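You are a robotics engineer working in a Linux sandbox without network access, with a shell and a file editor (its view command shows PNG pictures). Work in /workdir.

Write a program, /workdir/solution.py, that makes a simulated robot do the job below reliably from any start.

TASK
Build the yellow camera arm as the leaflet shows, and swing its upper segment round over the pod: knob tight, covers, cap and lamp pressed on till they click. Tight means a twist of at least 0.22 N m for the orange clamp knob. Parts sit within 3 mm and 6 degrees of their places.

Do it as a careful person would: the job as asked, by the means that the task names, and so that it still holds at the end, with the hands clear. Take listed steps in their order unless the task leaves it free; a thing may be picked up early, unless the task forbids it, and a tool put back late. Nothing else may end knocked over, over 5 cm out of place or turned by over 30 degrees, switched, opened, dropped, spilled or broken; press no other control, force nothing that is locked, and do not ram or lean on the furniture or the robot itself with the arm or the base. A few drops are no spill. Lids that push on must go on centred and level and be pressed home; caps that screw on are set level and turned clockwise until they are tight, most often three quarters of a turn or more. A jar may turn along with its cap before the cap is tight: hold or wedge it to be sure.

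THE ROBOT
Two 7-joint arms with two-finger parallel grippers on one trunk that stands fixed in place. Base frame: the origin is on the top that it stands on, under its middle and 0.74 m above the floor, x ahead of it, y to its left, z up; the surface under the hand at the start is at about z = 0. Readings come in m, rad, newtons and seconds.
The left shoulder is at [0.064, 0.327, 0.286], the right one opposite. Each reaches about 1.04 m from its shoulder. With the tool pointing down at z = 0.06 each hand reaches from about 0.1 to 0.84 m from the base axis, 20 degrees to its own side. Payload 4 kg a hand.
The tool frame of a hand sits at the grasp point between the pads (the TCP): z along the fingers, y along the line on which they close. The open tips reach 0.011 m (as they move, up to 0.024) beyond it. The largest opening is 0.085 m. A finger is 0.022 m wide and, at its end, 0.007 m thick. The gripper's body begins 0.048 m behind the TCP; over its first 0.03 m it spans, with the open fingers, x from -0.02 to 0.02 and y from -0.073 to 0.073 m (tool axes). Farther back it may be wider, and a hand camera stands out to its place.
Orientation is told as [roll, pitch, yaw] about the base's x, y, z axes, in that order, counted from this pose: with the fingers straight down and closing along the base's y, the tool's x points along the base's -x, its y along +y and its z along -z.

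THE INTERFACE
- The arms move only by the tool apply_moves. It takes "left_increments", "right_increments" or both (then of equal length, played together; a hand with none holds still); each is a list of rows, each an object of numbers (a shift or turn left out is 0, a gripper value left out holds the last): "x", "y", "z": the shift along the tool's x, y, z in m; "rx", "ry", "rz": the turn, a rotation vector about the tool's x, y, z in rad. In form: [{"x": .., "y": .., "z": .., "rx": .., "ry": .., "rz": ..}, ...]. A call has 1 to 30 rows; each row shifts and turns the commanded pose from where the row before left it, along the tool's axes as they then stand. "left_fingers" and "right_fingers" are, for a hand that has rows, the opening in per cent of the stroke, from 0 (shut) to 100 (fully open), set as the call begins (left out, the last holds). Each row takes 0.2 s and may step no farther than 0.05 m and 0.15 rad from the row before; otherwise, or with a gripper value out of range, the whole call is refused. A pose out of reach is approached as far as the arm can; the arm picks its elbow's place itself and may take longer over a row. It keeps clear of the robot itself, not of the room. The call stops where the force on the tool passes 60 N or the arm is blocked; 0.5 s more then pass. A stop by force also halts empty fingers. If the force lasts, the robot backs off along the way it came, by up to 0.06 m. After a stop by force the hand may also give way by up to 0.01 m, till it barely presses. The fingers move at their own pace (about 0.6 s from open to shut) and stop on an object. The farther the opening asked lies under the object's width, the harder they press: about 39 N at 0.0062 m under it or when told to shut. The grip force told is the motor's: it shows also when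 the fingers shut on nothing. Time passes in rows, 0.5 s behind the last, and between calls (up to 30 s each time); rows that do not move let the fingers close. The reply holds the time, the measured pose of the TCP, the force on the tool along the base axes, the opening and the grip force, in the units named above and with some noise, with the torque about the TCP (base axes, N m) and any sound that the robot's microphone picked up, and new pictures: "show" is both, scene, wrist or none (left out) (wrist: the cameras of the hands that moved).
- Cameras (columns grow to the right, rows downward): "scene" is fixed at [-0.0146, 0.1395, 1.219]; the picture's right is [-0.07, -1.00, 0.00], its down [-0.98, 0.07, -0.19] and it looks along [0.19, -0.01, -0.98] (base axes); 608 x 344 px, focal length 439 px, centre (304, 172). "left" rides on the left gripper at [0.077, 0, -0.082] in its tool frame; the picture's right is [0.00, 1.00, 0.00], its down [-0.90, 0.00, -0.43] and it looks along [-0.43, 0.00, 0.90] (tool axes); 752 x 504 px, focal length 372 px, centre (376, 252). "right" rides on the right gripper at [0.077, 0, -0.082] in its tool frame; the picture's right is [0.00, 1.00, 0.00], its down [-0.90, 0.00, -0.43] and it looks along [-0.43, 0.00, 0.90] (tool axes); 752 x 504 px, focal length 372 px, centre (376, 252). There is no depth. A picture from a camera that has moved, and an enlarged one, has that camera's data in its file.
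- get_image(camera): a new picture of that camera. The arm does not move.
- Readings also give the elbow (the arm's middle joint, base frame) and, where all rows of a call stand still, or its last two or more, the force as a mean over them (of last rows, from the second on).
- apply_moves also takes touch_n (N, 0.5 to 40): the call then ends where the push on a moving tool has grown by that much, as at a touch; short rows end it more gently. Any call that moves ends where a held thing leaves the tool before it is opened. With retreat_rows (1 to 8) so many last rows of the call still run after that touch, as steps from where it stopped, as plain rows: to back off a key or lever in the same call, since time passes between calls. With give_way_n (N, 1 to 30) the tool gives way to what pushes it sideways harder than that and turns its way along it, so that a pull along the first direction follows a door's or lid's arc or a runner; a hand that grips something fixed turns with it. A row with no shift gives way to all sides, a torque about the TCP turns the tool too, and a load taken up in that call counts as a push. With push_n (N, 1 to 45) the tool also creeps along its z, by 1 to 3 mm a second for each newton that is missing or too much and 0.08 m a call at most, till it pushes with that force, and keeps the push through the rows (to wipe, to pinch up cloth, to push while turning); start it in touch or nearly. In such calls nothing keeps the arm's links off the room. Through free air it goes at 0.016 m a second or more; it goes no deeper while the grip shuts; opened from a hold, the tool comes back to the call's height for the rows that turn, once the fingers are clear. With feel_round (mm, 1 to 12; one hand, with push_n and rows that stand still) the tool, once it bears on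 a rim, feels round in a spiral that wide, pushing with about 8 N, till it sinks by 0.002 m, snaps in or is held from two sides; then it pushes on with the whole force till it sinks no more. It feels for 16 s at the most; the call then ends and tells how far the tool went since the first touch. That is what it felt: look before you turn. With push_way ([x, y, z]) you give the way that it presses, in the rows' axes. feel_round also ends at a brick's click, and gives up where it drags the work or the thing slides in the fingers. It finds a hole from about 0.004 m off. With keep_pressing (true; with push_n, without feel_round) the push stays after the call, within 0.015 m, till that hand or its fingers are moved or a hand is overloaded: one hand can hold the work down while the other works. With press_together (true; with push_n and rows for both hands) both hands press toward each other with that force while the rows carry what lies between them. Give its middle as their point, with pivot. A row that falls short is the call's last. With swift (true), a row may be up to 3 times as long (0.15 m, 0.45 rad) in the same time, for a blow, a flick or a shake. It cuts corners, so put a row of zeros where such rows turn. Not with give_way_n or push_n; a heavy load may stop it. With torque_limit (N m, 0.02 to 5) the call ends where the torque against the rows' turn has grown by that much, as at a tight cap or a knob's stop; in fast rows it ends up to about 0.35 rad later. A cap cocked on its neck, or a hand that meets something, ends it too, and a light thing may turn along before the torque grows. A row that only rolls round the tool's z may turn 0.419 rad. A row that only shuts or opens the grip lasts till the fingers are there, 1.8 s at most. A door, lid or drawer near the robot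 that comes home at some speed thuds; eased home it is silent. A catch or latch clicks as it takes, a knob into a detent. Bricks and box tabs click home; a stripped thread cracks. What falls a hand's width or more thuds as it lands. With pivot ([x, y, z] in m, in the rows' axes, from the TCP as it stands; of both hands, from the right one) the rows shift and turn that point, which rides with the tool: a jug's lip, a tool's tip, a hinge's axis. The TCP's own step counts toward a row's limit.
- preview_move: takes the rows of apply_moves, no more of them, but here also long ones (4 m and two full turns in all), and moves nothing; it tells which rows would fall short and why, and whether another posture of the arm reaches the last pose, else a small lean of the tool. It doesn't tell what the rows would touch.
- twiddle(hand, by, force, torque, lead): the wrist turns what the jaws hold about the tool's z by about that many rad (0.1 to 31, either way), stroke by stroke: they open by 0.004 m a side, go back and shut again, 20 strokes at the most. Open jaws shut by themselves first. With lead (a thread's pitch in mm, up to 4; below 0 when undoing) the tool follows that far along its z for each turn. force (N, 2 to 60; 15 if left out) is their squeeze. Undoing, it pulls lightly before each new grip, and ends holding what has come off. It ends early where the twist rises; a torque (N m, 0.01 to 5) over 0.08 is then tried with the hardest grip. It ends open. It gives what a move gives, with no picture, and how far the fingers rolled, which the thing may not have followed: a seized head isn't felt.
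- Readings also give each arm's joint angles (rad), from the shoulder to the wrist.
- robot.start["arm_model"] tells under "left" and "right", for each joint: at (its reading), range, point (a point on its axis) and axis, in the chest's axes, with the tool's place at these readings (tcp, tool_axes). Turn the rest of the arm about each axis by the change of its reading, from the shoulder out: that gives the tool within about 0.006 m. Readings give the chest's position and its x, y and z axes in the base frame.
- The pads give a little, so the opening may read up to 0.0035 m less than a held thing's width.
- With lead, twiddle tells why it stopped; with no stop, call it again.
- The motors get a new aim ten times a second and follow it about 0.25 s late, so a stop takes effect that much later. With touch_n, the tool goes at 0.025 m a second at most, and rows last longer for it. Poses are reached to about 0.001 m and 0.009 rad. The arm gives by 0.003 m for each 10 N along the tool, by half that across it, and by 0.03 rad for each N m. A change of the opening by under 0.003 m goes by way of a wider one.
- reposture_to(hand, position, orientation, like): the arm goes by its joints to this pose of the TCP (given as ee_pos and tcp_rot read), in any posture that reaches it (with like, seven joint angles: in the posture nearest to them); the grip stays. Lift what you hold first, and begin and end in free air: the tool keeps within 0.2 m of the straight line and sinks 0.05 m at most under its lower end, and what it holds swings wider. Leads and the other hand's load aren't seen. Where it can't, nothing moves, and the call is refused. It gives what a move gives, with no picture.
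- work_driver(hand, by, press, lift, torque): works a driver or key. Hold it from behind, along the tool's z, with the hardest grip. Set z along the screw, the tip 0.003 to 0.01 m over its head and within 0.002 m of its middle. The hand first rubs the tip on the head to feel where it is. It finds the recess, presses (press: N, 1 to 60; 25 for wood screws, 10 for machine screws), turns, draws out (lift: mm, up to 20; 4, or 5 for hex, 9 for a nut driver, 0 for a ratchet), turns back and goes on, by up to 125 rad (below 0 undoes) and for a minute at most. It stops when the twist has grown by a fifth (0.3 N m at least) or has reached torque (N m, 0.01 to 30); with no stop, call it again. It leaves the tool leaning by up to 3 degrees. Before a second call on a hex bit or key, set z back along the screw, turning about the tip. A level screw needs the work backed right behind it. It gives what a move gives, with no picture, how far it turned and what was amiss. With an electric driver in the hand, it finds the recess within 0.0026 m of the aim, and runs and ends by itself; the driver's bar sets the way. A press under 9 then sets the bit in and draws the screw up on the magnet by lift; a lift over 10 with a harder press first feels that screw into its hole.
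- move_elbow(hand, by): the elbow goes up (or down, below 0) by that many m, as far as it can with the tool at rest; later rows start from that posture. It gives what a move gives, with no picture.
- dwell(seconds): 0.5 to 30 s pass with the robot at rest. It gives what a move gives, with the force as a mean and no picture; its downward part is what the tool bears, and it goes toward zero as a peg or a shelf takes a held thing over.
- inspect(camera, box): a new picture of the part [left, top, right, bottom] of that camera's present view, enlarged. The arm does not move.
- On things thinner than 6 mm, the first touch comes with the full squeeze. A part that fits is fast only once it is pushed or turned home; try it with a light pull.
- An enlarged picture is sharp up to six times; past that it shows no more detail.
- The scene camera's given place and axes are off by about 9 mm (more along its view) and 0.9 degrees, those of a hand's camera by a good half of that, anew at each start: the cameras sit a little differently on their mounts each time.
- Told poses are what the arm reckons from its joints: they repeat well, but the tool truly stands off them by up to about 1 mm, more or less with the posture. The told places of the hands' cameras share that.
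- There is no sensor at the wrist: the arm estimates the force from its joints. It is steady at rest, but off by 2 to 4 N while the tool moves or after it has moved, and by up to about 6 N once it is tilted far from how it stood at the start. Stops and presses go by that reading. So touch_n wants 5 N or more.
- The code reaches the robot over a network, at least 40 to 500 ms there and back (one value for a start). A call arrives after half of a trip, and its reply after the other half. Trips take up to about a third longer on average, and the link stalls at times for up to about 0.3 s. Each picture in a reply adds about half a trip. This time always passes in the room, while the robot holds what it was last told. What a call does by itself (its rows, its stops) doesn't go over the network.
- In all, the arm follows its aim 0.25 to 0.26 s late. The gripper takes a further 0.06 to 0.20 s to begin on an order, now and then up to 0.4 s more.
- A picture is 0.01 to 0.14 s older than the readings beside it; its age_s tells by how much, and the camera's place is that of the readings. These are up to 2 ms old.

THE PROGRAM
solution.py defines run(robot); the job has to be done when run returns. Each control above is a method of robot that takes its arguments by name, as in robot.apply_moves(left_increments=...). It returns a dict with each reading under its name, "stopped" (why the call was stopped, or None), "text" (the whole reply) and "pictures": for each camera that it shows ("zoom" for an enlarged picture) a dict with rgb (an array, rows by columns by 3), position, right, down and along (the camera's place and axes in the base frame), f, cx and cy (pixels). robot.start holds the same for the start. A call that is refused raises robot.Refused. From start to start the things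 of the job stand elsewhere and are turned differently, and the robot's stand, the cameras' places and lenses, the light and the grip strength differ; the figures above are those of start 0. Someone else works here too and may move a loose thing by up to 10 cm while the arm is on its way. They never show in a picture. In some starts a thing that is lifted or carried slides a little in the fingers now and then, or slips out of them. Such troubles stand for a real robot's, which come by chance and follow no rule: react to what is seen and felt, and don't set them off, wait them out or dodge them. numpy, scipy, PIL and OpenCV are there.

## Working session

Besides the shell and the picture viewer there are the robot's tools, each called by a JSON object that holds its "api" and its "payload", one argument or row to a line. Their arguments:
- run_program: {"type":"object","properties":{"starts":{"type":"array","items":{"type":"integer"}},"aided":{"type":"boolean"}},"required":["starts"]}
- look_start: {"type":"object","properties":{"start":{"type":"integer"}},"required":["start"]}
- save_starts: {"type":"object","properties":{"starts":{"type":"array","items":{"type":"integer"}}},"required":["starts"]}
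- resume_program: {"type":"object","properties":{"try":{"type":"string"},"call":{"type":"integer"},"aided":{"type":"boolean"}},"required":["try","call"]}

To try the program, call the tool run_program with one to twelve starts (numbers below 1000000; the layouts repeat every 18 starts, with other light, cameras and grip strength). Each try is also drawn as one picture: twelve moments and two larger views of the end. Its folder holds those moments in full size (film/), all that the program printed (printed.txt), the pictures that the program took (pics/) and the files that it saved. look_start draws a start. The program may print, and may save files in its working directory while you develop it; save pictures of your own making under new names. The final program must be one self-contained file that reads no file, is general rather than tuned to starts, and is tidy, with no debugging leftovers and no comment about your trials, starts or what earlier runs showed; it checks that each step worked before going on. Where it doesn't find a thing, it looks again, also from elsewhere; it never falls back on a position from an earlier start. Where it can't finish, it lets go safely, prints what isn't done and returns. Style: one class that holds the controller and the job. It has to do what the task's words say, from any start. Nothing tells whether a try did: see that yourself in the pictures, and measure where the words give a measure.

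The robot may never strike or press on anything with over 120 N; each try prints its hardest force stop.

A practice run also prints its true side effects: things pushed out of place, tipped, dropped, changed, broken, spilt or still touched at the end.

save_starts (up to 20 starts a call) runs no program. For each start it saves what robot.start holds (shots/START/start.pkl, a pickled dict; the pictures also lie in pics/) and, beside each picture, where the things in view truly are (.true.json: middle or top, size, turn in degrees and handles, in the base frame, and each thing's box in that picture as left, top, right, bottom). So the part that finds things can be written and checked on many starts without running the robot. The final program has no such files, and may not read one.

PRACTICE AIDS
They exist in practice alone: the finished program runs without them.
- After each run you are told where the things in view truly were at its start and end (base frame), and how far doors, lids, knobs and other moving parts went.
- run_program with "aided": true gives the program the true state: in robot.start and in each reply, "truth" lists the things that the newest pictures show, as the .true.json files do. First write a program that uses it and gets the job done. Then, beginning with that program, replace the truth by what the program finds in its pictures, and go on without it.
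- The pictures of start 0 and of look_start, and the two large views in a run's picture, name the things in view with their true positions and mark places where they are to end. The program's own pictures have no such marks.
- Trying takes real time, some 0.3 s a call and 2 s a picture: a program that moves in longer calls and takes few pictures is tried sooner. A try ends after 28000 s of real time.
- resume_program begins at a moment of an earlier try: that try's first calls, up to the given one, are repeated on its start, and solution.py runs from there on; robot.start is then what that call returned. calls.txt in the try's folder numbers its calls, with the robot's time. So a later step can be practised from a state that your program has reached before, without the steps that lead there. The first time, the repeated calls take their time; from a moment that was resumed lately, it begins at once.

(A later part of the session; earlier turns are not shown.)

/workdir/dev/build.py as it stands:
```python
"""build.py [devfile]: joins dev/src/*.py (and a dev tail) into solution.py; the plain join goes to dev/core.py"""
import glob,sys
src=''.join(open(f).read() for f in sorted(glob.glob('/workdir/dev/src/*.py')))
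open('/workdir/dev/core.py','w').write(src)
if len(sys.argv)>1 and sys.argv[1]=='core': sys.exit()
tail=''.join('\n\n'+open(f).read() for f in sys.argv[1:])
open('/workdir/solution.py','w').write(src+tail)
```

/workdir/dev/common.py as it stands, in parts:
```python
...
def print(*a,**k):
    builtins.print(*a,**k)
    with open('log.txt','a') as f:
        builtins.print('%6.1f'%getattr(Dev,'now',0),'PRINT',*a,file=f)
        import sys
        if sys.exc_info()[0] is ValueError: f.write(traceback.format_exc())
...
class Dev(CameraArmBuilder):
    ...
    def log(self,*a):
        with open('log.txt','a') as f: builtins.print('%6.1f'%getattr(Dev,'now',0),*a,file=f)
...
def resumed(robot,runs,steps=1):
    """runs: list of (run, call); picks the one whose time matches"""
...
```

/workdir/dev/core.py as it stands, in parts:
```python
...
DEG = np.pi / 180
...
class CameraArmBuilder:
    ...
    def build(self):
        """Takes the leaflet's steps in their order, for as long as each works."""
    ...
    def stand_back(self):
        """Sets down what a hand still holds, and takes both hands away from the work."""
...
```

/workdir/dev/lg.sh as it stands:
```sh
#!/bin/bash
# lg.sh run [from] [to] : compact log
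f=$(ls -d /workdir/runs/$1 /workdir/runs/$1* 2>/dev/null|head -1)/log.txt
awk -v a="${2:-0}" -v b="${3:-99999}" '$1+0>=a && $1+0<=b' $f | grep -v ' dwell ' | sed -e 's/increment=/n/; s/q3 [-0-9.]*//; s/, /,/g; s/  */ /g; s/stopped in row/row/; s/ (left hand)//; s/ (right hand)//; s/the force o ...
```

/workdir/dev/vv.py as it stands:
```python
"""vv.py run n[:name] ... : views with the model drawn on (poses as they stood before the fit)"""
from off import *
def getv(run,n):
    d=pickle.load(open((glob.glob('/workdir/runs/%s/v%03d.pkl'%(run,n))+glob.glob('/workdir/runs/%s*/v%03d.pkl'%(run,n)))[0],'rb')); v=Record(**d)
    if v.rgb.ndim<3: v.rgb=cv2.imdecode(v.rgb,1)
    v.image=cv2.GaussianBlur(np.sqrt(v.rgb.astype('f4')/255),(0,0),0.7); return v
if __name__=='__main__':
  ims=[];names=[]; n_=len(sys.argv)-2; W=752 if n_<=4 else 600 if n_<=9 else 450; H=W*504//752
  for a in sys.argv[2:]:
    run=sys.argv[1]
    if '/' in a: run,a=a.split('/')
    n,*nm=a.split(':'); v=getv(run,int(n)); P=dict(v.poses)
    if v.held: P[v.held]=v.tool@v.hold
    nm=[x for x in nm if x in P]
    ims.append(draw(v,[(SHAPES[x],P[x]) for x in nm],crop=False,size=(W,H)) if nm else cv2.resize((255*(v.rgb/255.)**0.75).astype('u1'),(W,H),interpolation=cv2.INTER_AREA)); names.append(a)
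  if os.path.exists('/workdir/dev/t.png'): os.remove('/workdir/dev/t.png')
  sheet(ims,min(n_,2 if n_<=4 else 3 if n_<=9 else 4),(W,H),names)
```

View /workdir/dev/t.png

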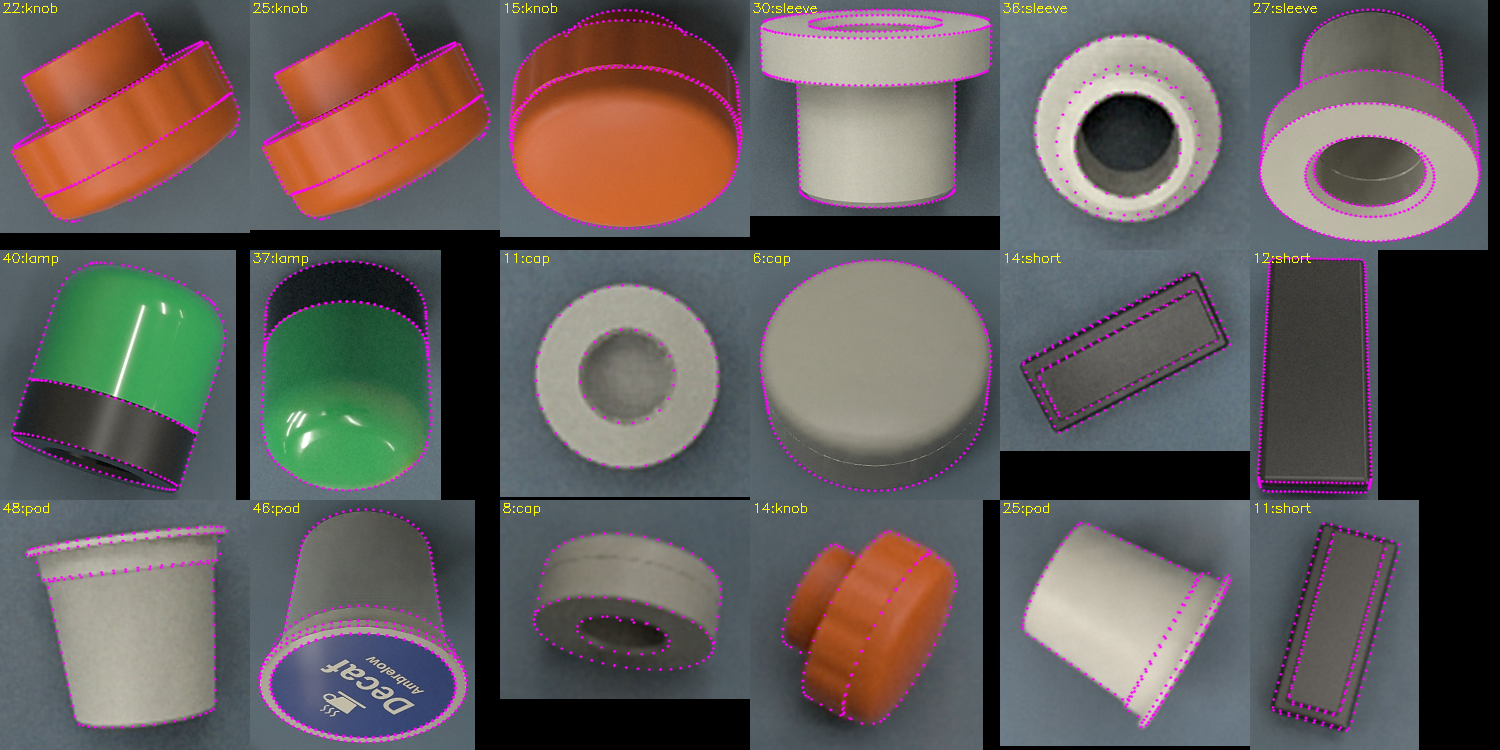

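```bash
cd /workdir/dev; ls ../runs/020_start*/state*; cat > t_r.py <<'E'
def run(robot):
    b=resumed(robot,[('020_start1',446),('020_start11',209)],13)
    try: b.build(); b.stand_back(); print('left',b.to_do)
    except Exception as e:
        print('FAILED',repr(e)); b.log(traceback.format_exc())
E
python3 build.py common.py t_r.py
```

```text
../runs/020_start1/state443.pkl
../runs/020_start11/state208.pkl
```

{"api": "resume_program", "payload": {
  "try": "020_start11",
  "call": 209,
  "aided": true
}}

```text
refused: call: 1 to 208 in that try
```

{"api": "resume_program", "payload": {
  "try": "020_start1",
  "call": 446,
  "aided": true
}}

```text
refused: call: 1 to 443 in that try
```

```bash
cd /workdir/dev; sed -i 's/446/443/; s/209/208/' t_r.py; python3 build.py common.py t_r.py
```

```text
(no output)
```

{"api": "resume_program", "payload": {
  "try": "020_start11",
  "call": 208,
  "aided": true
}}

```text
start 11: the program ran to its end; ended at 1542 s after 537 calls; force stops 0; side effects: none; picture: runs/021_start11/film.png
truly, at the start (base frame, m): bronze thrust ring middle [0.209, 0.093, 0.004], turned 166.0 degrees; yellow jointed arm middle [0.136, -0.139, 0.025], turned -78.0 degrees; red locating pin middle [0.563, 0.259, 0.007], turned 149.0 degrees; test pod middle [0.38, -0.229, 0.022], turned 56.0 degrees; thick washer middle [0.251, 0.259, 0.004], turned 31.0 degrees; nylon sleeve middle [0.245, -0.302, 0.015], turned 71.0 degrees; round camera middle [0.249, 0.325, 0.044], turned -155.0 degrees; orange clamp knob middle [0.232, 0.185, 0.014], turned -168.0 degrees; long cable cover middle [0.557, 0.433, 0.007], turned 124.0 degrees; short cable cover middle [0.359, -0.416, 0.007], turned -132.0 degrees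; grey elbow cap middle [0.346, -0.336, 0.008], turned -34.0 degrees; green signal lamp middle [0.251, -0.148, 0.013], turned -108.0 degrees; parts holder middle [0.455, 0.33, 0.013], turned -90.0 degrees; leaflet middle [0.616, -0.046, 0.133], turned -92.0 degrees; pen pot middle [0.675, 0.25, 0.049], turned -90.0 degrees; camera arm upper segment middle [0.149, -0.201, 0.049], turned to 0.0 degrees (shut 0.0, open 120.0)
truly, at the end (base frame, m): bronze thrust ring middle [0.45, 0.12, 0.084], turned 141.0 degrees; yellow jointed arm middle [0.45, 0.057, 0.113], turned -90.0 degrees; red locating pin middle [0.45, 0.175, 0.106], turned 38.0 degrees; test pod middle [0.347, -0.11, 0.03], turned 56.0 degrees; round camera middle [0.348, -0.108, 0.154], turned 176.0 degrees; orange clamp knob middle [0.45, 0.12, 0.159], turned 8.0 degrees; short cable cover middle [0.398, -0.08, 0.149], turned 30.0 degrees; green signal lamp middle [0.348, -0.108, 0.206], turned -60.0 degrees
truly, parts that move: camera arm upper segment turns from 0 (shut) to 120 (open) degrees: 0 at the start, 0 to 120 on the way, 119.9 at the end
Trouble: the fingers missed the ring.
Trouble: the sleeve did not go in.
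Trouble: the sleeve did not go in.
left []
```

{"api": "resume_program", "payload": {
  "try": "020_start1",
  "call": 443,
  "aided": true
}}

```text
start 1: the program crashed; ended at 1064 s after 0 calls; force stops 0; side effects: none; picture: runs/022_start1/film.png
truly, at the start (base frame, m): bronze thrust ring middle [0.168, 0.237, 0.004], turned 122.0 degrees; yellow jointed arm middle [0.171, -0.126, 0.025], turned 67.0 degrees; red locating pin middle [0.585, 0.338, 0.007], turned -4.0 degrees; test pod middle [0.461, -0.202, 0.022], turned 131.0 degrees; thick washer middle [0.33, 0.484, 0.004], turned -96.0 degrees; nylon sleeve middle [0.475, -0.058, 0.015], turned -101.0 degrees; round camera middle [0.226, 0.467, 0.044], turned 69.0 degrees; orange clamp knob middle [0.319, 0.568, 0.014], turned 146.0 degrees; long cable cover middle [0.523, 0.646, 0.007], turned -105.0 degrees; short cable cover middle [0.305, -0.13, 0.007], turned -85.0 degrees; grey elbow cap middle [0.404, -0.117, 0.008], turned -117.0 degrees; camera arm upper segment middle [0.195, -0.068, 0.049], turned to 0.0 degrees (shut 0.0, open 120.0); leaflet middle [0.625, 0.042, 0.133], turned -90.0 degrees; parts holder middle [0.455, 0.48, 0.013], turned -90.0 degrees; pen pot middle [0.675, 0.4, 0.049], turned -90.0 degrees
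truly, at the end (base frame, m): bronze thrust ring middle [0.168, 0.237, 0.004], turned 122.0 degrees; yellow jointed arm middle [0.171, -0.126, 0.025], turned 67.0 degrees; red locating pin middle [0.585, 0.338, 0.007], turned -4.0 degrees; test pod middle [0.3, -0.03, 0.022], turned -103.0 degrees; thick washer middle [0.33, 0.484, 0.004], turned -96.0 degrees; nylon sleeve middle [0.278, -0.237, 0.015], turned -68.0 degrees; round camera middle [0.226, 0.467, 0.044], turned 69.0 degrees; orange clamp knob middle [0.419, 0.632, 0.019], turned 170.0 degrees; long cable cover middle [0.523, 0.646, 0.007], turned -105.0 degrees; grey elbow cap middle [0.515, 0.075, 0.017], turned -143.0 degrees; leaflet middle [0.625, 0.042, 0.133], turned -90.0 degrees; camera arm upper segment middle [0.195, -0.068, 0.049], turned to 0.0 degrees (shut 0.0, open 120.0); tape measure middle [0.675, -0.26, 0.033], turned -110.0 degrees; two-way radio middle [0.67, -0.38, 0.093], turned -78.0 degrees
truly, parts that move: camera arm upper segment turns from 0 (shut) to 120 (open) degrees: 0 at the start, 0 to 0 on the way, 0 at the end
no state
```

```bash
cd /workdir; grep -E "=====|PLAN|PRINT|SEAT|TIGHT|REFUSED|thud" runs/021_start11/log.txt | grep -v "True \[0.0, 0.0\] lean .* None" | sed -e 's/  */ /g; s/, /,/g; s/\[0.0,0.0\] //' | cut -c1-80 | paste -sd'|' | cut -c1-4200; t=$(grep -m1 "sleeve did not" runs/021_start11/log.txt | awk '{print int($1)}'); W=140 dev/lg.sh 021_start11 $((t-52)) $((t+12)) | grep -v SEEN
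```

```text
 439.2 ===== pod #208| 483.8 PLAN pod True lean 0 ('left',0.1,0.0)| 501.4 SEAT pod -0.2 [0.5,-0.4,-0.2] tilt 0| 505.6 ===== ring #243| 505.6 PLAN ring True lean 0 ('left',0.7,15.0)| 518.6 PRINT Trouble: the fingers missed the ring.| 518.6 ===== ring #254| 522.4 PLAN ring True lean 0 ('left',0.8,15.0)| 546.5 SEAT ring 0.4 [-0.4,0.3,0.4] tilt 15| 550.8 ===== arm #276| 550.8 PLAN arm False lean 0 ('left',0.1,0.0)| 580.3 ===== arm #293| 585.9 PLAN arm True lean 0 ('left',0.2,0.0)| 622.2 SEAT arm 1.0 [-0.0,0.2,2.0] tilt 1| 628.4 ===== pin #315| 634.0 PLAN pin True lean 83 ('left',5.5,15.0)| 645.6 REFUSED reposture_to it found no way there; nothing moved left [0.22,-0.0| 649.8 REFUSED reposture_to it found no way there; nothing moved left [-0.12,0.5| 660.3 SEAT pin 0.0 [0.3,0.8,0.0] tilt 98| 681.8 ===== swing #345| 699.3 ===== swing #355| 703.1 ===== washer #359| 703.1 PLAN washer True lean 0 ('right',0.9,0.0)| 742.5 SEAT washer 1.5 [0.2,1.1,1.5] tilt 1| 746.7 ===== knob #383| 753.0 PLAN knob False lean 86 ('left',2.4,30.0)| 780.4 REFUSED reposture_to it found no way there; nothing moved left [1.21,0.97| 797.1 ===== knob #407| 810.1 PLAN knob True lean 0 ('left',0.1,0.0)| 829.4 SEAT knob 7.7 [-0.1,-0.5,7.7] tilt 1|1049.2 ===== cap #466|1053.3 PLAN cap False lean 92 ('left',1.8,40.0)|1075.9 REFUSED reposture_to it found no way there; nothing moved left [0.76,0.29|1088.1 ===== cap #489|1103.5 PLAN cap True lean 0 ('left',0.1,0.0)|1122.2 SEAT cap 1.9 [-0.5,-0.6,1.9] tilt 1|1128.8 ===== short #515|1136.2 PLAN short False lean 180 ('left',15.6,58.0)|1176.9 ===== short #536|1187.8 PLAN short False lean 180 ('left',14.5,58.0)|1222.1 ===== short #560|1234.2 PLAN short True lean 0 ('left',0.2,0.0)|1254.0 SEAT short 0.7 [0.5,-0.1,0.7] tilt 0|1258.0 ===== long #585|1258.0 PLAN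 long True lean 0 ('left',1.2,0.0)|1288.2 SEAT long 0.5 [-0.8,-0.5,0.5] tilt 0|1292.8 ===== sleeve #605|1308.5 PLAN sleeve False lean 74 ('right',13.9,15.0)|1336.1 ===== sleeve #627|1345.5 PLAN sleeve True lean 74 ('right',6.6,45.0)|1390.6 SEAT sleeve 9.9 [-1.0,-0.3,9.9] tilt 29|1392.2 PRINT Trouble: the sleeve did not go in.|1392.2 ===== sleeve #654|1419.6 SEAT sleeve 9.7 [-1.3,-1.0,9.7] tilt 29|1421.2 PRINT Trouble: the sleeve did not go in.|1421.2 ===== sleeve #664|1434.3 ===== sleeve #672|1445.1 PLAN sleeve True lean 0 ('right',0.1,0.0)|1464.3 SEAT sleeve 0.0 [-0.7,0.2,0.0] tilt 1|1468.7 ===== camera #697|1468.7 PLAN camera True lean 0 ('right',0.1,0.0)|1490.4 SEAT camera 0.4 [-0.5,-0.5,0.4] tilt 0|1495.0 ===== lamp #714|1500.7 PLAN lamp True lean 95 ('right',3.5,30.0)|1523.9 SEAT lamp 1.3 [0.9,-0.3,1.3] tilt 64|1542.2 PRINT left []
1340.0 #629 apply r n1 fingers=100.0 p [360.6,-492.8,311.4] w85.2 g0 F [2.6,0.6,1.3] 
1341.1 VIEW 93 right zoom 1.0
1344.5 #632 apply r n5 p [421.6,-495.6,158.5] w85.2 g0 F [1.3,0.5,1.8] 
1345.5 VIEW 94 right zoom 3.1
1345.5 fit sleeve [0.9,-0.7,-0.3,0.0,0.0,0.0] sup 0.19 n 307 err [0.2,-1.7,-2.3] tilt 74
1345.5 fit sleeve [-0.9,-0.2,1.4,0.0,0.0,-0.8] sup 0.71 n 350 err [1.0,-0.2,1.9] tilt 74
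1345.5 fit sleeve [-0.8,-2.5,0.7,0.0,0.0,-17.9] sup 0.18 n 350 err [-1.5,-1.1,1.2] tilt 74
1345.5 fit sleeve [-0.9,-2.2,0.0,0.0,0.0,-6.1] sup 0.10 n 388 err [-1.1,-1.8,0.5] tilt 74
1345.5 fit sleeve [-7.5,-1.4,-0.3,0.0,0.0,4.9] sup 0.15 n 387 err [-6.1,1.0,0.2] tilt 74
1345.5 fit sleeve [-1.7,3.6,0.2,0.0,0.0,-3.4] sup 0.15 n 386 err [-0.3,2.6,0.7] tilt 74
1345.5 fit sleeve [-1.9,5.7,0.3,0.0,0.0,-12.1] sup 0.12 n 390 err [-2.6,3.6,0.8] tilt 74
1345.5 fit sleeve [-5.5,-2.1,0.9,0.0,0.0,-6.1] sup 0.11 n 388 err [-1.1,-6.2,1.4] tilt 74
1345.5 fit sleeve [-0.5,-4.9,0.0,0.0,0.0,-0.2] sup 0.17 n 387 err [5.5,-2.9,0.5] tilt 74
1345.5 fit sleeve [2.4,-0.4,-0.1,0.0,0.0,-8.1] sup 0.13 n 389 err [1.3,1.6,0.4] tilt 74
1345.5 fit sleeve [-4.2,3.6,-0.0,0.0,0.0,3.8] sup 0.11 n 361 err [-0.3,-6.2,0.5] tilt 74
1345.5 fit sleeve [1.3,-0.4,-0.0,0.0,0.0,9.0] sup 0.13 n 340 err [0.1,0.3,0.4] tilt 74
1345.5 fit sleeve [-2.3,2.5,0.7,0.0,0.0,4.2] sup 0.16 n 334 err [2.5,-3.9,1.2] tilt 74
1345.5 fit sleeve [-0.7,3.8,0.4,0.0,0.0,-13.9] sup 0.14 n 327 err [2.2,-4.5,0.9] tilt 74
1345.5 fit sleeve [5.0,-3.4,0.2,0.0,0.0,5.9] sup 0.09 n 308 err [-5.1,-1.0,0.7] tilt 74
1345.5 fit sleeve [-0.6,1.1,-0.6,0.0,0.0,18.4] sup 0.20 n 344 err [2.2,-1.2,-0.1] tilt 74
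1345.5 fit sleeve [-0.6,2.3,-0.2,0.0,0.0,0.0] sup 0.17 n 352 err [-1.3,-1.2,-2.6] tilt 74
1345.5 fit sleeve [-0.1,0.1,0.5,0.0,-0.1,-0.0] sup 0.71 n 353 err [1.1,-0.2,2.3] tilt 74
1345.5 PLAN sleeve True [0.0,0.0] lean 74 ('right',6.6,45.0)
1348.0 #635 apply r n1 fingers=62.35 p [421.1,-495.5,158.9] w53.2 g0 F [1.2,0.8,1.2] 
1351.0 #636 apply r n12 p [434.6,-562.0,83.8] w53.2 g0 F [2.0,1.9,1.2] 
1352.1 VIEW 95 right zoom 3.4
1352.1 fit sleeve [-0.7,-0.7,-2.8,0.0,0.5,-0.0] sup 0.62 n 387 err [0.5,0.6,-0.5] tilt 74
1353.2 #639 apply r n2 p [441.0,-522.6,42.2] w53.2 g0 F [2.5,-0.1,1.7] 
1354.6 #640 apply r n4 touch_n=8.0 p [442.3,-510.0,28.8] w53.2 g0 F [2.5,1.9,1.1] 
1356.4 #641 apply r n1 fingers=0.0 p [442.2,-510.1,29.0] w38.8 g40 F [2.0,2.0,1.9] 
1357.6 #642 apply r n3 p [442.3,-510.5,89.1] w38.8 g41 F [2.1,2.0,1.4] 
1359.6 #643 repos r p [441.7,-510.1,149.2] w38.8 g41 F [1.4,2.0,0.4] 
1363.1 #644 apply r n15 p [335.5,-114.3,279.7] w38.8 g41 F [0.9,-0.4,1.7] 
1364.1 #645 apply r n2 p [336.1,-114.2,218.1] w38.8 g40 F [0.6,1.1,3.5] 
1365.2 VIEW 96 right zoom 1.4
1365.2 fit sleeve [-0.7,0.0,0.3,-0.1,-0.1,0.1] sup 0.69 n 306 err [-0.6,-0.6,0.1] tilt 0
1365.2 fit upper [0.8,0.1,1.4,0.0,0.0,0.2] sup 0.79 n 219 
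1366.7 #648 apply r n4 p [352.8,-103.9,189.4] w38.8 g41 F [-0.1,-0.1,2.0] 
1369.2 #649 apply r n11 touch_n=10.0 p [352.5,-105.2,172.9] w38.8 g41 F [0.6,-0.5,3.1] STOP row 10: touch
1370.6 #650 apply r n6 touch_n=10.0 p [352.6,-105.2,172.8] w38.8 g41 F [0.6,0.6,3.6] STOP row 4: touch
1372.0 #651 apply r n6 touch_n=10.0 p [352.7,-105.2,172.8] w38.8 g41 F [0.8,1.1,4.5] STOP row 5: touch
1373.5 #652 apply r n6 touch_n=10.0 p [352.8,-105.2,172.8] w38.8 g41 F [0.1,0.9,3.6] STOP row 4: touch
1390.6 #653 apply r n8 push_n=15.0 feel_roun=3.0 p [351.7,-104.8,172.4] w38.8 g41 F [4.1,-0.8,10.8] the right tool went since the first touc
1390.6 SEAT sleeve 9.9 [-1.0,-0.3,9.9] tilt 29
1392.2 #654 apply r n5 p [349.3,-104.8,213.9] w38.8 g41 F [0.7,0.9,1.8] 
1392.2 PRINT Trouble: the sleeve did not go in.
1392.2 ===== sleeve #654
1393.0 #655 apply r n1 p [338.1,-113.1,219.5] w38.8 g40 F [0.3,1.5,2.2] 
1394.0 VIEW 97 right zoom 1.5
1394.0 fit sleeve [0.0,-0.0,-0.0,-0.1,0.1,0.0] sup 0.67 n 306 err [-1.0,-0.1,0.2] tilt 0
1394.0 fit upper [0.1,1.2,-0.1,0.0,0.0,-0.1] sup 0.83 n 217 
1395.6 #658 apply r n4 p [353.0,-103.8,190.0] w38.8 g41 F [-0.6,0.7,2.0] 
1398.2 #659 apply r n12 touch_n=10.0 p [352.5,-103.8,172.8] w38.8 g41 F [-0.1,-0.7,4.0] STOP row 10: touch
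1399.6 #660 apply r n6 touch_n=10.0 p [352.7,-103.9,172.8] w38.8 g41 F [-0.5,0.2,3.4] STOP row 4: touch
1401.0 #661 apply r n6 touch_n=10.0 p [352.8,-103.9,172.8] w38.8 g41 F [-0.2,0.0,3.8] STOP row 4: touch
1402.5 #662 apply r n6 touch_n=10.0 p [352.7,-103.7,172.8] w38.8 g41 F [0.3,0.3,3.7] STOP row 5: touch
```

```bash
cd /workdir; W=120 dev/lg.sh 021_start11 508 524 | grep -E "fit|fingers=0|PRINT"; W=120 dev/lg.sh 021_start11 1150 1177 | grep -v SEEN; W=120 dev/lg.sh 021_start11 1205 1222 | grep -v SEEN; cd dev; python3 - <<'E'
from vv import *
import re
L=open('/workdir/runs/021_start11/log.txt').read().split('\n')
for l in L:
    w=l.split()
    if len(w)>2 and w[1]=='VIEW' and (505<float(w[0])<530 or 1128<float(w[0])<1235):
        v=getv('021_start11',int(w[2])); n='ring' if float(w[0])<600 else 'short'; t=v.truth.get(n)
        print(w[0],w[2],t and (t['centre'],t['yaw'],t['tilt']), 'held %.0f'%(np.arctan2(v.hold[0,2],-v.hold[2,2])/DEG) if v.held else '', v.hold[:3,3].round(3) if v.held else '')
E
```

```text
 511.5 fit ring [-0.3,0.5,0.0,0.0,0.0,0.0] sup 0.62 n 450 err [0.1,-0.3,0.0] tilt 0
 515.5 #252 apply l n1 fingers=0.0 p [209.9,88.3,25.6] w0.0 g32 F [0.4,2.0,7.7] 
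 518.6 PRINT Trouble: the fingers missed the ring.
1154.1 #523 repos l p [340.5,524.0,63.6] w40.4 g0 F [-0.8,0.2,0.4] 
1155.2 VIEW 76 left zoom 3.0
1155.2 fit short [0.3,0.7,0.0,0.0,0.0,0.1] sup 0.79 n 421 err [0.5,-0.6,-0.3] tilt 180
1156.3 #526 apply l n2 p [350.0,478.8,32.8] w40.4 g0 F [-1.5,0.7,0.1] 
1157.6 #527 apply l n4 touch_n=8.0 p [353.1,462.2,23.8] w40.4 g0 F [-2.6,-0.1,0.0] 
1158.8 #528 apply l n1 fingers=0.0 p [353.1,462.3,24.0] w26.0 g41 F [-2.5,0.2,0.4] 
1159.9 #529 apply l n3 p [352.6,462.3,83.9] w26.0 g41 F [-1.7,1.5,-0.7] 
1161.0 VIEW 77 left zoom 1.9
1161.0 fit short [-2.3,-0.2,0.5,0.0,3.1,0.0] sup 0.92 n 196 err [0.2,-0.4,-2.4] tilt 180
1170.6 #532 apply l n2 p [409.9,508.0,85.8] w26.0 g41 F [-2.7,-0.6,1.5] 
1171.7 #533 apply l n3 p [409.4,508.0,39.3] w26.0 g40 F [-0.7,-0.1,2.2] 
1173.5 #534 apply l n6 touch_n=6.0 p [409.1,507.7,25.5] w26.0 g41 F [-1.2,1.3,6.3] 
1175.3 #535 apply l n1 fingers=42.35 p [409.1,507.7,25.4] w35.6 g0 F [-0.7,-0.3,1.7] 
1176.9 #536 apply l n5 p [409.0,508.2,83.2] w35.6 g0 F [-1.7,0.3,0.0] 
1176.9 LOSE short
1176.9 ===== short #536
1208.7 #554 apply l n6 p [409.0,507.6,285.0] w26.0 g40 F [-2.0,-0.3,-1.6] 
1214.0 #555 apply l n20 p [145.9,-109.5,205.8] w26.0 g41 F [-1.4,0.0,-0.4] 
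1215.5 #556 apply l n4 p [144.1,-108.5,85.8] w26.0 g41 F [0.3,-0.1,0.4] 
1217.4 #557 apply l n3 p [145.4,-110.0,41.2] w26.0 g41 F [-1.6,0.5,-0.2] 
1219.2 #558 apply l n6 touch_n=6.0 p [144.8,-109.4,27.0] w26.0 g40 F [-0.2,0.3,5.0] 
1220.6 #559 apply l n1 fingers=42.35 p [144.8,-109.5,27.0] w35.6 g0 F [-0.9,-0.9,0.9] 
505.6 37 ([0.209, 0.093, 0.004], 166.0, 0)  
511.5 38 ([0.209, 0.093, 0.004], 166.0, 0)  
522.4 39 ([0.268, 0.141, 0.004], 158.0, 0)  
1128.8 74 ([0.353, 0.461, 0.007], 101.0, 180)  
1136.2 75 ([0.353, 0.461, 0.007], 101.0, 180)  
1155.2 76 ([0.353, 0.461, 0.007], 101.0, 180)  
1161.0 77 ([0.353, 0.461, 0.066], 101.0, 180) held -122 [-0.01  0.    0.01]
1182.6 78 ([0.409, 0.507, 0.007], 100.0, 180)  
1187.8 79 ([0.409, 0.507, 0.007], 100.0, 180)  
1192.3 80 ([0.409, 0.507, 0.007], 100.0, 180)  
1198.1 81 ([0.409, 0.507, 0.067], 100.0, 180) held -122 [-0.01 -0.    0.01]
1228.7 82 ([0.149, -0.107, 0.007], 32.0, 0)  
1234.2 83 ([0.149, -0.107, 0.007], 32.0, 0)  
```

```bash
cd /workdir/dev; wc -l src/*; cat src/10_head.py src/20_shapes.py
```

```text
  107 src/10_head.py
   98 src/20_shapes.py
  316 src/30_motion.py
  233 src/40_edges.py
  202 src/50_finding.py
  382 src/60_handling.py
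   94 src/70_job.py
 1432 total
"""Builds the yellow camera arm of the leaflet with two arms and their hand cameras.

Poses are 4 x 4 matrices; shapes are written in mm and kept in m. The rig is the base plate with its
post: its frame stands on the bench under the post, x away from the label and y towards the lug.
"""
import functools
from types import SimpleNamespace as Record

import cv2
import numpy as np
from scipy.fft import fft2, ifft2, next_fast_len
from scipy.sparse.csgraph import dijkstra
from scipy.spatial.transform import Rotation

MM = 0.001
DEG = np.pi / 180
GRAIN = 0.2 * MM
inv = np.linalg.inv
norm = np.linalg.norm


def shift(x=0.0, y=0.0, z=0.0):
    offset = np.stack(np.broadcast_arrays(x, y, z), -1)
    pose = np.tile(np.eye(4), offset.shape[:-1] + (1, 1))
    pose[..., :3, 3] = offset
    return pose


def turn(axis, angle):
    i, j = {'x': (1, 2), 'y': (2, 0), 'z': (0, 1)}[axis]
    pose = np.tile(np.eye(4), np.shape(angle) + (1, 1))
    pose[..., i, i] = pose[..., j, j] = np.cos(angle)
    pose[..., j, i] = np.sin(angle)
    pose[..., i, j] = -np.sin(angle)
    return pose


def motion(step):
    """The pose for a shift and a rotation vector."""
    step = np.asarray(step, float)
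    pose = shift(*np.moveaxis(step[..., :3], -1, 0))
    pose[..., :3, :3] = Rotation.from_rotvec(step[..., 3:]).as_matrix()
    return pose


def step_of(pose):
    """The shift and the rotation vector of a pose."""
    return np.concatenate([pose[..., :3, 3], Rotation.from_matrix(pose[..., :3, :3]).as_rotvec()], -1)


def carry(pose, points):
    return points @ np.swapaxes(pose[..., :3, :3], -1, -2) + pose[..., None, :3, 3]


def heading(vector):
    return np.arctan2(vector[..., 1], vector[..., 0])


def fingertip(width):
    """How far the fingertips reach beyond the TCP at this opening."""
    return np.sqrt(0.0575 ** 2 - (width / 2 - 0.0055) ** 2) - 0.033


def solid(profile, at=(0, 0), core=(0, 0), taper=0.0, hollow=False):
    """A profile of (radius, height) pairs, anticlockwise, swept round a rectangle of half sides `core`.

    Along x the radius grows by `taper` for each unit of length. A hollow solid is cut out of those before it.
    """
    profile = np.reshape(profile, (-1, 2)) * MM
    (radius, high), low = profile.max(0), profile[:, 1].min()
    section = np.zeros((int((high - low) / GRAIN) + 2, int(radius / GRAIN) + 3), np.uint8)
    cv2.fillPoly(section, [np.round((profile - (0, low)) / GRAIN).astype(int)], 1)
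    return Record(profile=profile, at=np.array([*at, 0]) * MM, core=np.array(core) * MM, taper=taper, hollow=hollow,
                  radius=radius, low=low, high=high, section=section > 0)


def block(radius, low, high, bore=0, **where):
    return solid((bore, low, radius, low, radius, high, bore, high), **where)


DOWN = turn('x', np.pi)
FULLY_OPEN = 0.085
LENS = shift(0.077, 0, -0.082) @ turn('y', -25.5 * DEG) @ turn('z', 90 * DEG)

# Balls (x, y, z, radius) round the gripper: those of a finger count from its tip's inner edge.
FINGER_BALLS = MM * np.array([
    (7.5, 3.5, -3.5, 3.5), (2.5, 3.5, -3.5, 3.5), (4.5, 7, -12, 7), (4.5, 7, -21, 7), (4.5, 7, -31, 7),
    (5, 16, -42, 9), (13, 8, -45, 7), (7, 26, -51, 9), (7, 26, -64, 11)])
HAND_BALLS = MM * np.array([
    (0, 0, -69, 21), (0, 28, -72, 22), (0, -28, -72, 22), (0, 55, -76, 19), (0, -55, -76, 19),
    (0, 0, -112, 43), (0, 0, -150, 49), (84, 0, -100, 23), (55, 0, -115, 22), (60, 25, -155, 30),
    (60, -25, -155, 30), (-40, 0, -102, 26)])
# Boxes that hide things from the hand camera: two corners, counted from a fingertip's inner edge.
GRIPPER_BOXES = MM * np.array([((-12, -0.5, -39), (12, 8, 1)), ((-9, 0, -45), (9, 15, -4)),
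                               ((-20, -4, -120), (20, 35, -37)), ((-20, -50, -120), (20, 60, -56))])
RAY_STEPS = MM * np.concatenate([[1, 2], np.arange(3.5, 40, 2.5), np.arange(42, 130, 6)])
# Balls along the arm: from joint, to joint, share of the way, radius with a margin.
LINK_BALLS = np.array([
    (1, 3, 0.45, 0.065), (1, 3, 0.62, 0.065), (1, 3, 0.8, 0.07), (3, 5, 0, 0.09), (3, 5, 0.25, 0.07),
    (3, 5, 0.5, 0.06), (3, 5, 0.75, 0.065), (5, 7, 0, 0.075), (5, 7, 0.18, 0.062), (5, 7, 0.35, 0.055)])
# How far each joint swings the hand, and the joint angles from which the way points of a trip are drawn.
JOINT_WEIGHTS = np.array([1, 1.3, 1, 1, 0.5, 0.6, 0.25])
TRAVEL_RANGE = np.array([(-2.9, -0.9, -1, 0.6, -2.8, 0.4, -2.8), (2.9, 1.3, 1, 2.35, 2.8, 1.95, 2.8)])
# The robot's camera mast as rods: one end, other end, radius.
MAST = (((0, 0, 0), (0, 0, 0.045), 0.058), ((0, 0, 0), (0, 0, 0.12), 0.028),
        ((-0.125, 0, 0.1), (0.095, 0, 0.1), 0.027), ((0, 0, 0.1), (-0.19, 0, 0.78), 0.028),
        ((-0.19, 0, 0.75), (-0.15, 0, 1.05), 0.07))

FINGER = [block(4.7, 0.15, 1.65, at=(0, 18.75), core=(6.3, 14.05)),
          block(4.7, 1.65, 6.75, at=(0, 18.75), core=(6.3, 14.05)),
          block(0.3, 6.75, 13.5, at=(0, 21.4), core=(7, 15))]

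# The two segments of the yellow arm both count from the foot of its elbow, with x along the segment.
LOWER = [block(25.6, 0, 27.8, at=(85, 0), core=(85, 0)), block(20.3, 0, 27.8, at=(197.5, 0), core=(27.5, 0), taper=-0.19),
         block(20.6, 27.8, 49.6, at=(170, 0)), block(22.5, 27.8, 37), block(12.2, -1, 51, at=(170, 0), hollow=True),
         block(4.3, -1, 29, at=(225, 0), hollow=True), block(0.3, 20.5, 28, at=(85, 0), core=(39.7, 9.1), hollow=True)]
UPPER = [block(21.9, 37, 58.2, at=(59, 0), core=(59, 0), taper=-0.019), block(7.35, 58.2, 64),
         block(14.5, 36, 59, at=(118, 0), hollow=True), block(0.3, 51, 58.4, at=(60, 0), core=(27.9, 9.1), hollow=True)]
SHAPES = {
    'rig': [block(0.5, 0, 8, at=(-47.5, -95), core=(96, 178.2)), block(0.3, 8, 8.2, at=(-122, -60), core=(9.4, 64.5)),
            solid((20.5, 8, 28, 8, 28, 20, 22, 20, 20.5, 18.5), at=(-102.2, -229)),
            solid((0, 8, 43.8, 8, 43.8, 18, 30.2, 30.5, 0, 30.5)), solid((0, 30.5, 30.2, 30.5, 27.8, 80, 0, 80)),
            solid((0, 80, 12, 80, 12, 135.6, 10.1, 137.5, 0, 137.5)),
            solid((0, 137.5, 3.8, 137.5, 3.8, 161.8, 2.8, 162.8, 0, 162.8)),
            solid((4.3, 64.5, 15, 64.5, 15, 87.3, 5.8, 87.3, 4.3, 85.8), at=(0, 55)),
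            block(0.5, 65, 80, at=(0, 36), core=(10.5, 10.5))],
    'holder': [block(0.5, 0, 4, core=(67.5, 33.5)), block(0.5, 4, 26, core=(61.5, 25.5)),
               block(11, 6, 27, at=(-34, 0), hollow=True), block(5, 6, 27, at=(41, 0), hollow=True)],
    'arm': LOWER + UPPER, 'lower': LOWER, 'upper': UPPER,
    'pod': [solid((0, 0, 18.4, 0, 21.2, 36.5, 23.2, 37, 23.2, 43.2, 25.4, 43.2, 25.4, 44.6, 0, 44.6)),
            block(22.7, 44.6, 44.8)],
    'ring': [solid((12.6, 0, 25.85, 0, 25.85, 7.7, 13.5, 7.7, 12.6, 6.8))],
    'washer': [solid((4.4, 0, 19.85, 0, 19.85, 7.7, 5.3, 7.7, 4.4, 6.8))],
    'pin': [solid((0, 0, 2.5, 0, 3.8, 2.5, 3.8, 42, 7.5, 42, 7.5, 46.5, 9, 48.5, 9, 61, 8.6, 62.5, 7.5, 63.6, 6, 64, 0, 64))],
    'knob': [block(12.1, 0, 10), block(19.85, 10, 19.8),
             solid((0, 19.8, 19.4, 19.8, 19.4, 22.3, 18.85, 24.5, 17.3, 26.2, 15.2, 26.8, 0, 26.8))],
    'cap': [solid((0, 7, 9.3, 7, 9.3, 0, 18, 0, 18, 11, 17.6, 12.7, 16.4, 13.9, 14.8, 14.4, 0, 14.4))],
    'short': [block(0.5, 0, 5.2, core=(26.9, 7.8)), block(1.5, 5.2, 12.3, core=(29, 11.3))],
    'long': [block(0.5, 0, 5.2, core=(38.9, 7.8)), block(1.5, 5.2, 12.3, core=(41, 11.3))],
    'sleeve': [solid((10.3, 0, 13.9, 0, 13.9, 22, 20.05, 22, 20.05, 29.6, 11.8, 29.6, 10.3, 28.1))],
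    'camera': [block(10, 0, 46), solid((0, 46, 17.5, 46, 19.05, 47.5, 19.05, 79.7, 17.1, 81.7, 0, 81.7)),
               solid((0, 81.7, 6.05, 81.7, 6.05, 86.7, 5.05, 87.7, 0, 87.7))],
    'lamp': [block(12, 0, 7.5), solid((0, 7.5, 12, 7.5, 12, 20, 11.3, 23, 9.3, 25.1, 6.6, 25.9, 0, 25.9))],
}
# For each colour the ranges of hue, saturation and value, and the least share of a thing that has it.
COLOURS = {name: Record(ranges=np.reshape(figures[:6], (3, 2)).T, share=figures[6]) for names, figures in (
    ('mat', (195, 225, 0.095, 0.27, 0.2, 1, 1)), ('rig holder washer sleeve', (-60, 300, 0, 0.09, 0.55, 2, 0.7)),
    ('cap', (-60, 300, 0, 0.09, 0.5, 0.92, 0.85)), ('short long', (-60, 300, 0, 0.09, 0.15, 0.68, 0.7)),
    ('ring', (30, 43, 0.25, 1, 0.3, 2, 0.5)), ('arm', (43, 58, 0.22, 1, 0.3, 2, 0.5)),
    ('pin', (-15, 10, 0.2, 1, 0.3, 2, 0.28)), ('knob', (11, 29, 0.25, 1, 0.3, 2, 0.5)),
    ('lamp', (125, 165, 0.18, 1, 0.3, 2, 0.45)), ('pod', (220, 240, 0.25, 1, 0.3, 2, 0.25)),
    ('camera', (205, 222, 0.255, 0.6, 0.2, 0.8, 0.3))) for name in names.split()}
WHITE_BALANCE = np.array([0.99, 1, 1.03], 'f4')
# The angles from upright at which things rest on the bench, and those at which they may after a fall.
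LEANS = {'pin': (84,), 'camera': (0, 90)}
TUMBLES = {'pod': (81, 180), 'knob': (52, 87, 180), 'cap': (91, 180), 'short': (180,), 'long': (180,),
           'sleeve': (74, 180), 'lamp': (93, 180)}
# A flat part that is let go on its edge at this angle tips over the right way up.
TIPPING = {'cap': (70,), 'short': (70,), 'long': (70,)}
# Spots round the rig to look at, and a grid over the bench beside and behind the leaflet's front.
SURVEY = np.array([(0, 0.27, 0), (-0.25, 0.25, 0), (-0.22, -0.1, 0), (-0.25, -0.45, 0), (0, -0.5, 0)])
CELL = 0.004
REAR = np.stack(np.meshgrid(np.arange(-0.1, 0.3, CELL), np.arange(-0.9, 0.7, CELL), 0, indexing='ij'), -1)[:, :, 0]
PLATE = SHAPES['rig'][0]


def part(base, place, entry, width, tips, along=0, pinch=None, repeats=24, proud=0, drop=0, shut_to=0):
    """Where a part goes on its base and how it is held, from figures in mm.

    `entry` is the height above its place at which it starts to engage. The pads close across `width` with
    their tips at the height `tips`, or round the height `pinch` when the part lies on its side. `repeats`
    tells in how many turns about its axis it fits. It stands `proud` of its place till it is pressed or screwed
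    home, or is let go `drop` above it. The fingers are told the opening `shut_to`, which spares a frail part.
    """
    return Record(base=base, place=shift(*np.array(place) * MM), entry=entry * MM, width=width * MM, tips=tips * MM,
                  along=along * MM, pinch=(pinch or tips + 4) * MM, proud=proud * MM, drop=drop * MM,
                  shut_to=shut_to * MM, turns=turn('z', np.arange(repeats) * 2 * np.pi / repeats))


PARTS = {
    'pod': part('rig', (-102.2, -229, 8), entry=12, width=50, tips=25, pinch=38, shut_to=46.5),
    'ring': part('rig', (0, 0, 80), entry=83, width=50, tips=1.3, drop=16),
    'arm': part('rig', (0, -170, 88), entry=75, width=50.8, tips=6, along=110, repeats=1),
    'pin': part('lower', (225, 0, -14), entry=42, width=18, tips=45, pinch=58),
    'washer': part('rig', (0, 0, 138), entry=25, width=37, tips=1.3),
    'knob': part('rig', (0, 0, 146), entry=17, width=39, tips=9, pinch=16, proud=8),
    'cap': part('upper', (0, 0, 58.2), entry=6, width=36, tips=2, pinch=7, proud=1.5),
    'short': part('upper', (60, 0, 53), entry=5, width=26, tips=6.6, repeats=2, proud=1.5),
    'long': part('lower', (85, 0, 22.7), entry=5, width=26, tips=6.6, repeats=2, proud=1.5),
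    'sleeve': part('upper', (118, 0, 36.2), entry=22, width=39, tips=23.3, pinch=26),
    'camera': part('sleeve', (0, 0, -16.2), entry=46, width=38, tips=55, pinch=64),
    'lamp': part('camera', (0, 0, 81.7), entry=6, width=24, tips=5, pinch=14, proud=1.5),
}
PARTS['arm'].place = PARTS['arm'].place @ turn('z', 90 * DEG)
STEPS = (*list(PARTS)[:4], 'swing', *list(PARTS)[4:])
CLICKING = ('cap', 'short', 'long', 'lamp')
# Where fingertips press on a part: along it, its height there, and their opening.
PRESS_SPOTS = {name: MM * np.array(spot) for name, spot in dict(
    arm=(172, 49.6, 22), cap=(0, 14.4, 6), short=(0, 12.3, 3), long=(0, 12.3, 3), lamp=(0, 25.9, 3)).items()}
BORE = 170 * MM
SWING = 120 * DEG
PITCH = 1.25 * MM
TILTS = np.array([0, 15, -15, 30, -30, 45, -40, 58]) * DEG
# In a tight spot the hand may come turned and rolled against a part, which the pads then bring into line.
SKEWS = sorted(((yaw * DEG, roll * DEG) for yaw in (0, 20, -20, 40, -40) for roll in (0, 13, -13)), key=norm)
```

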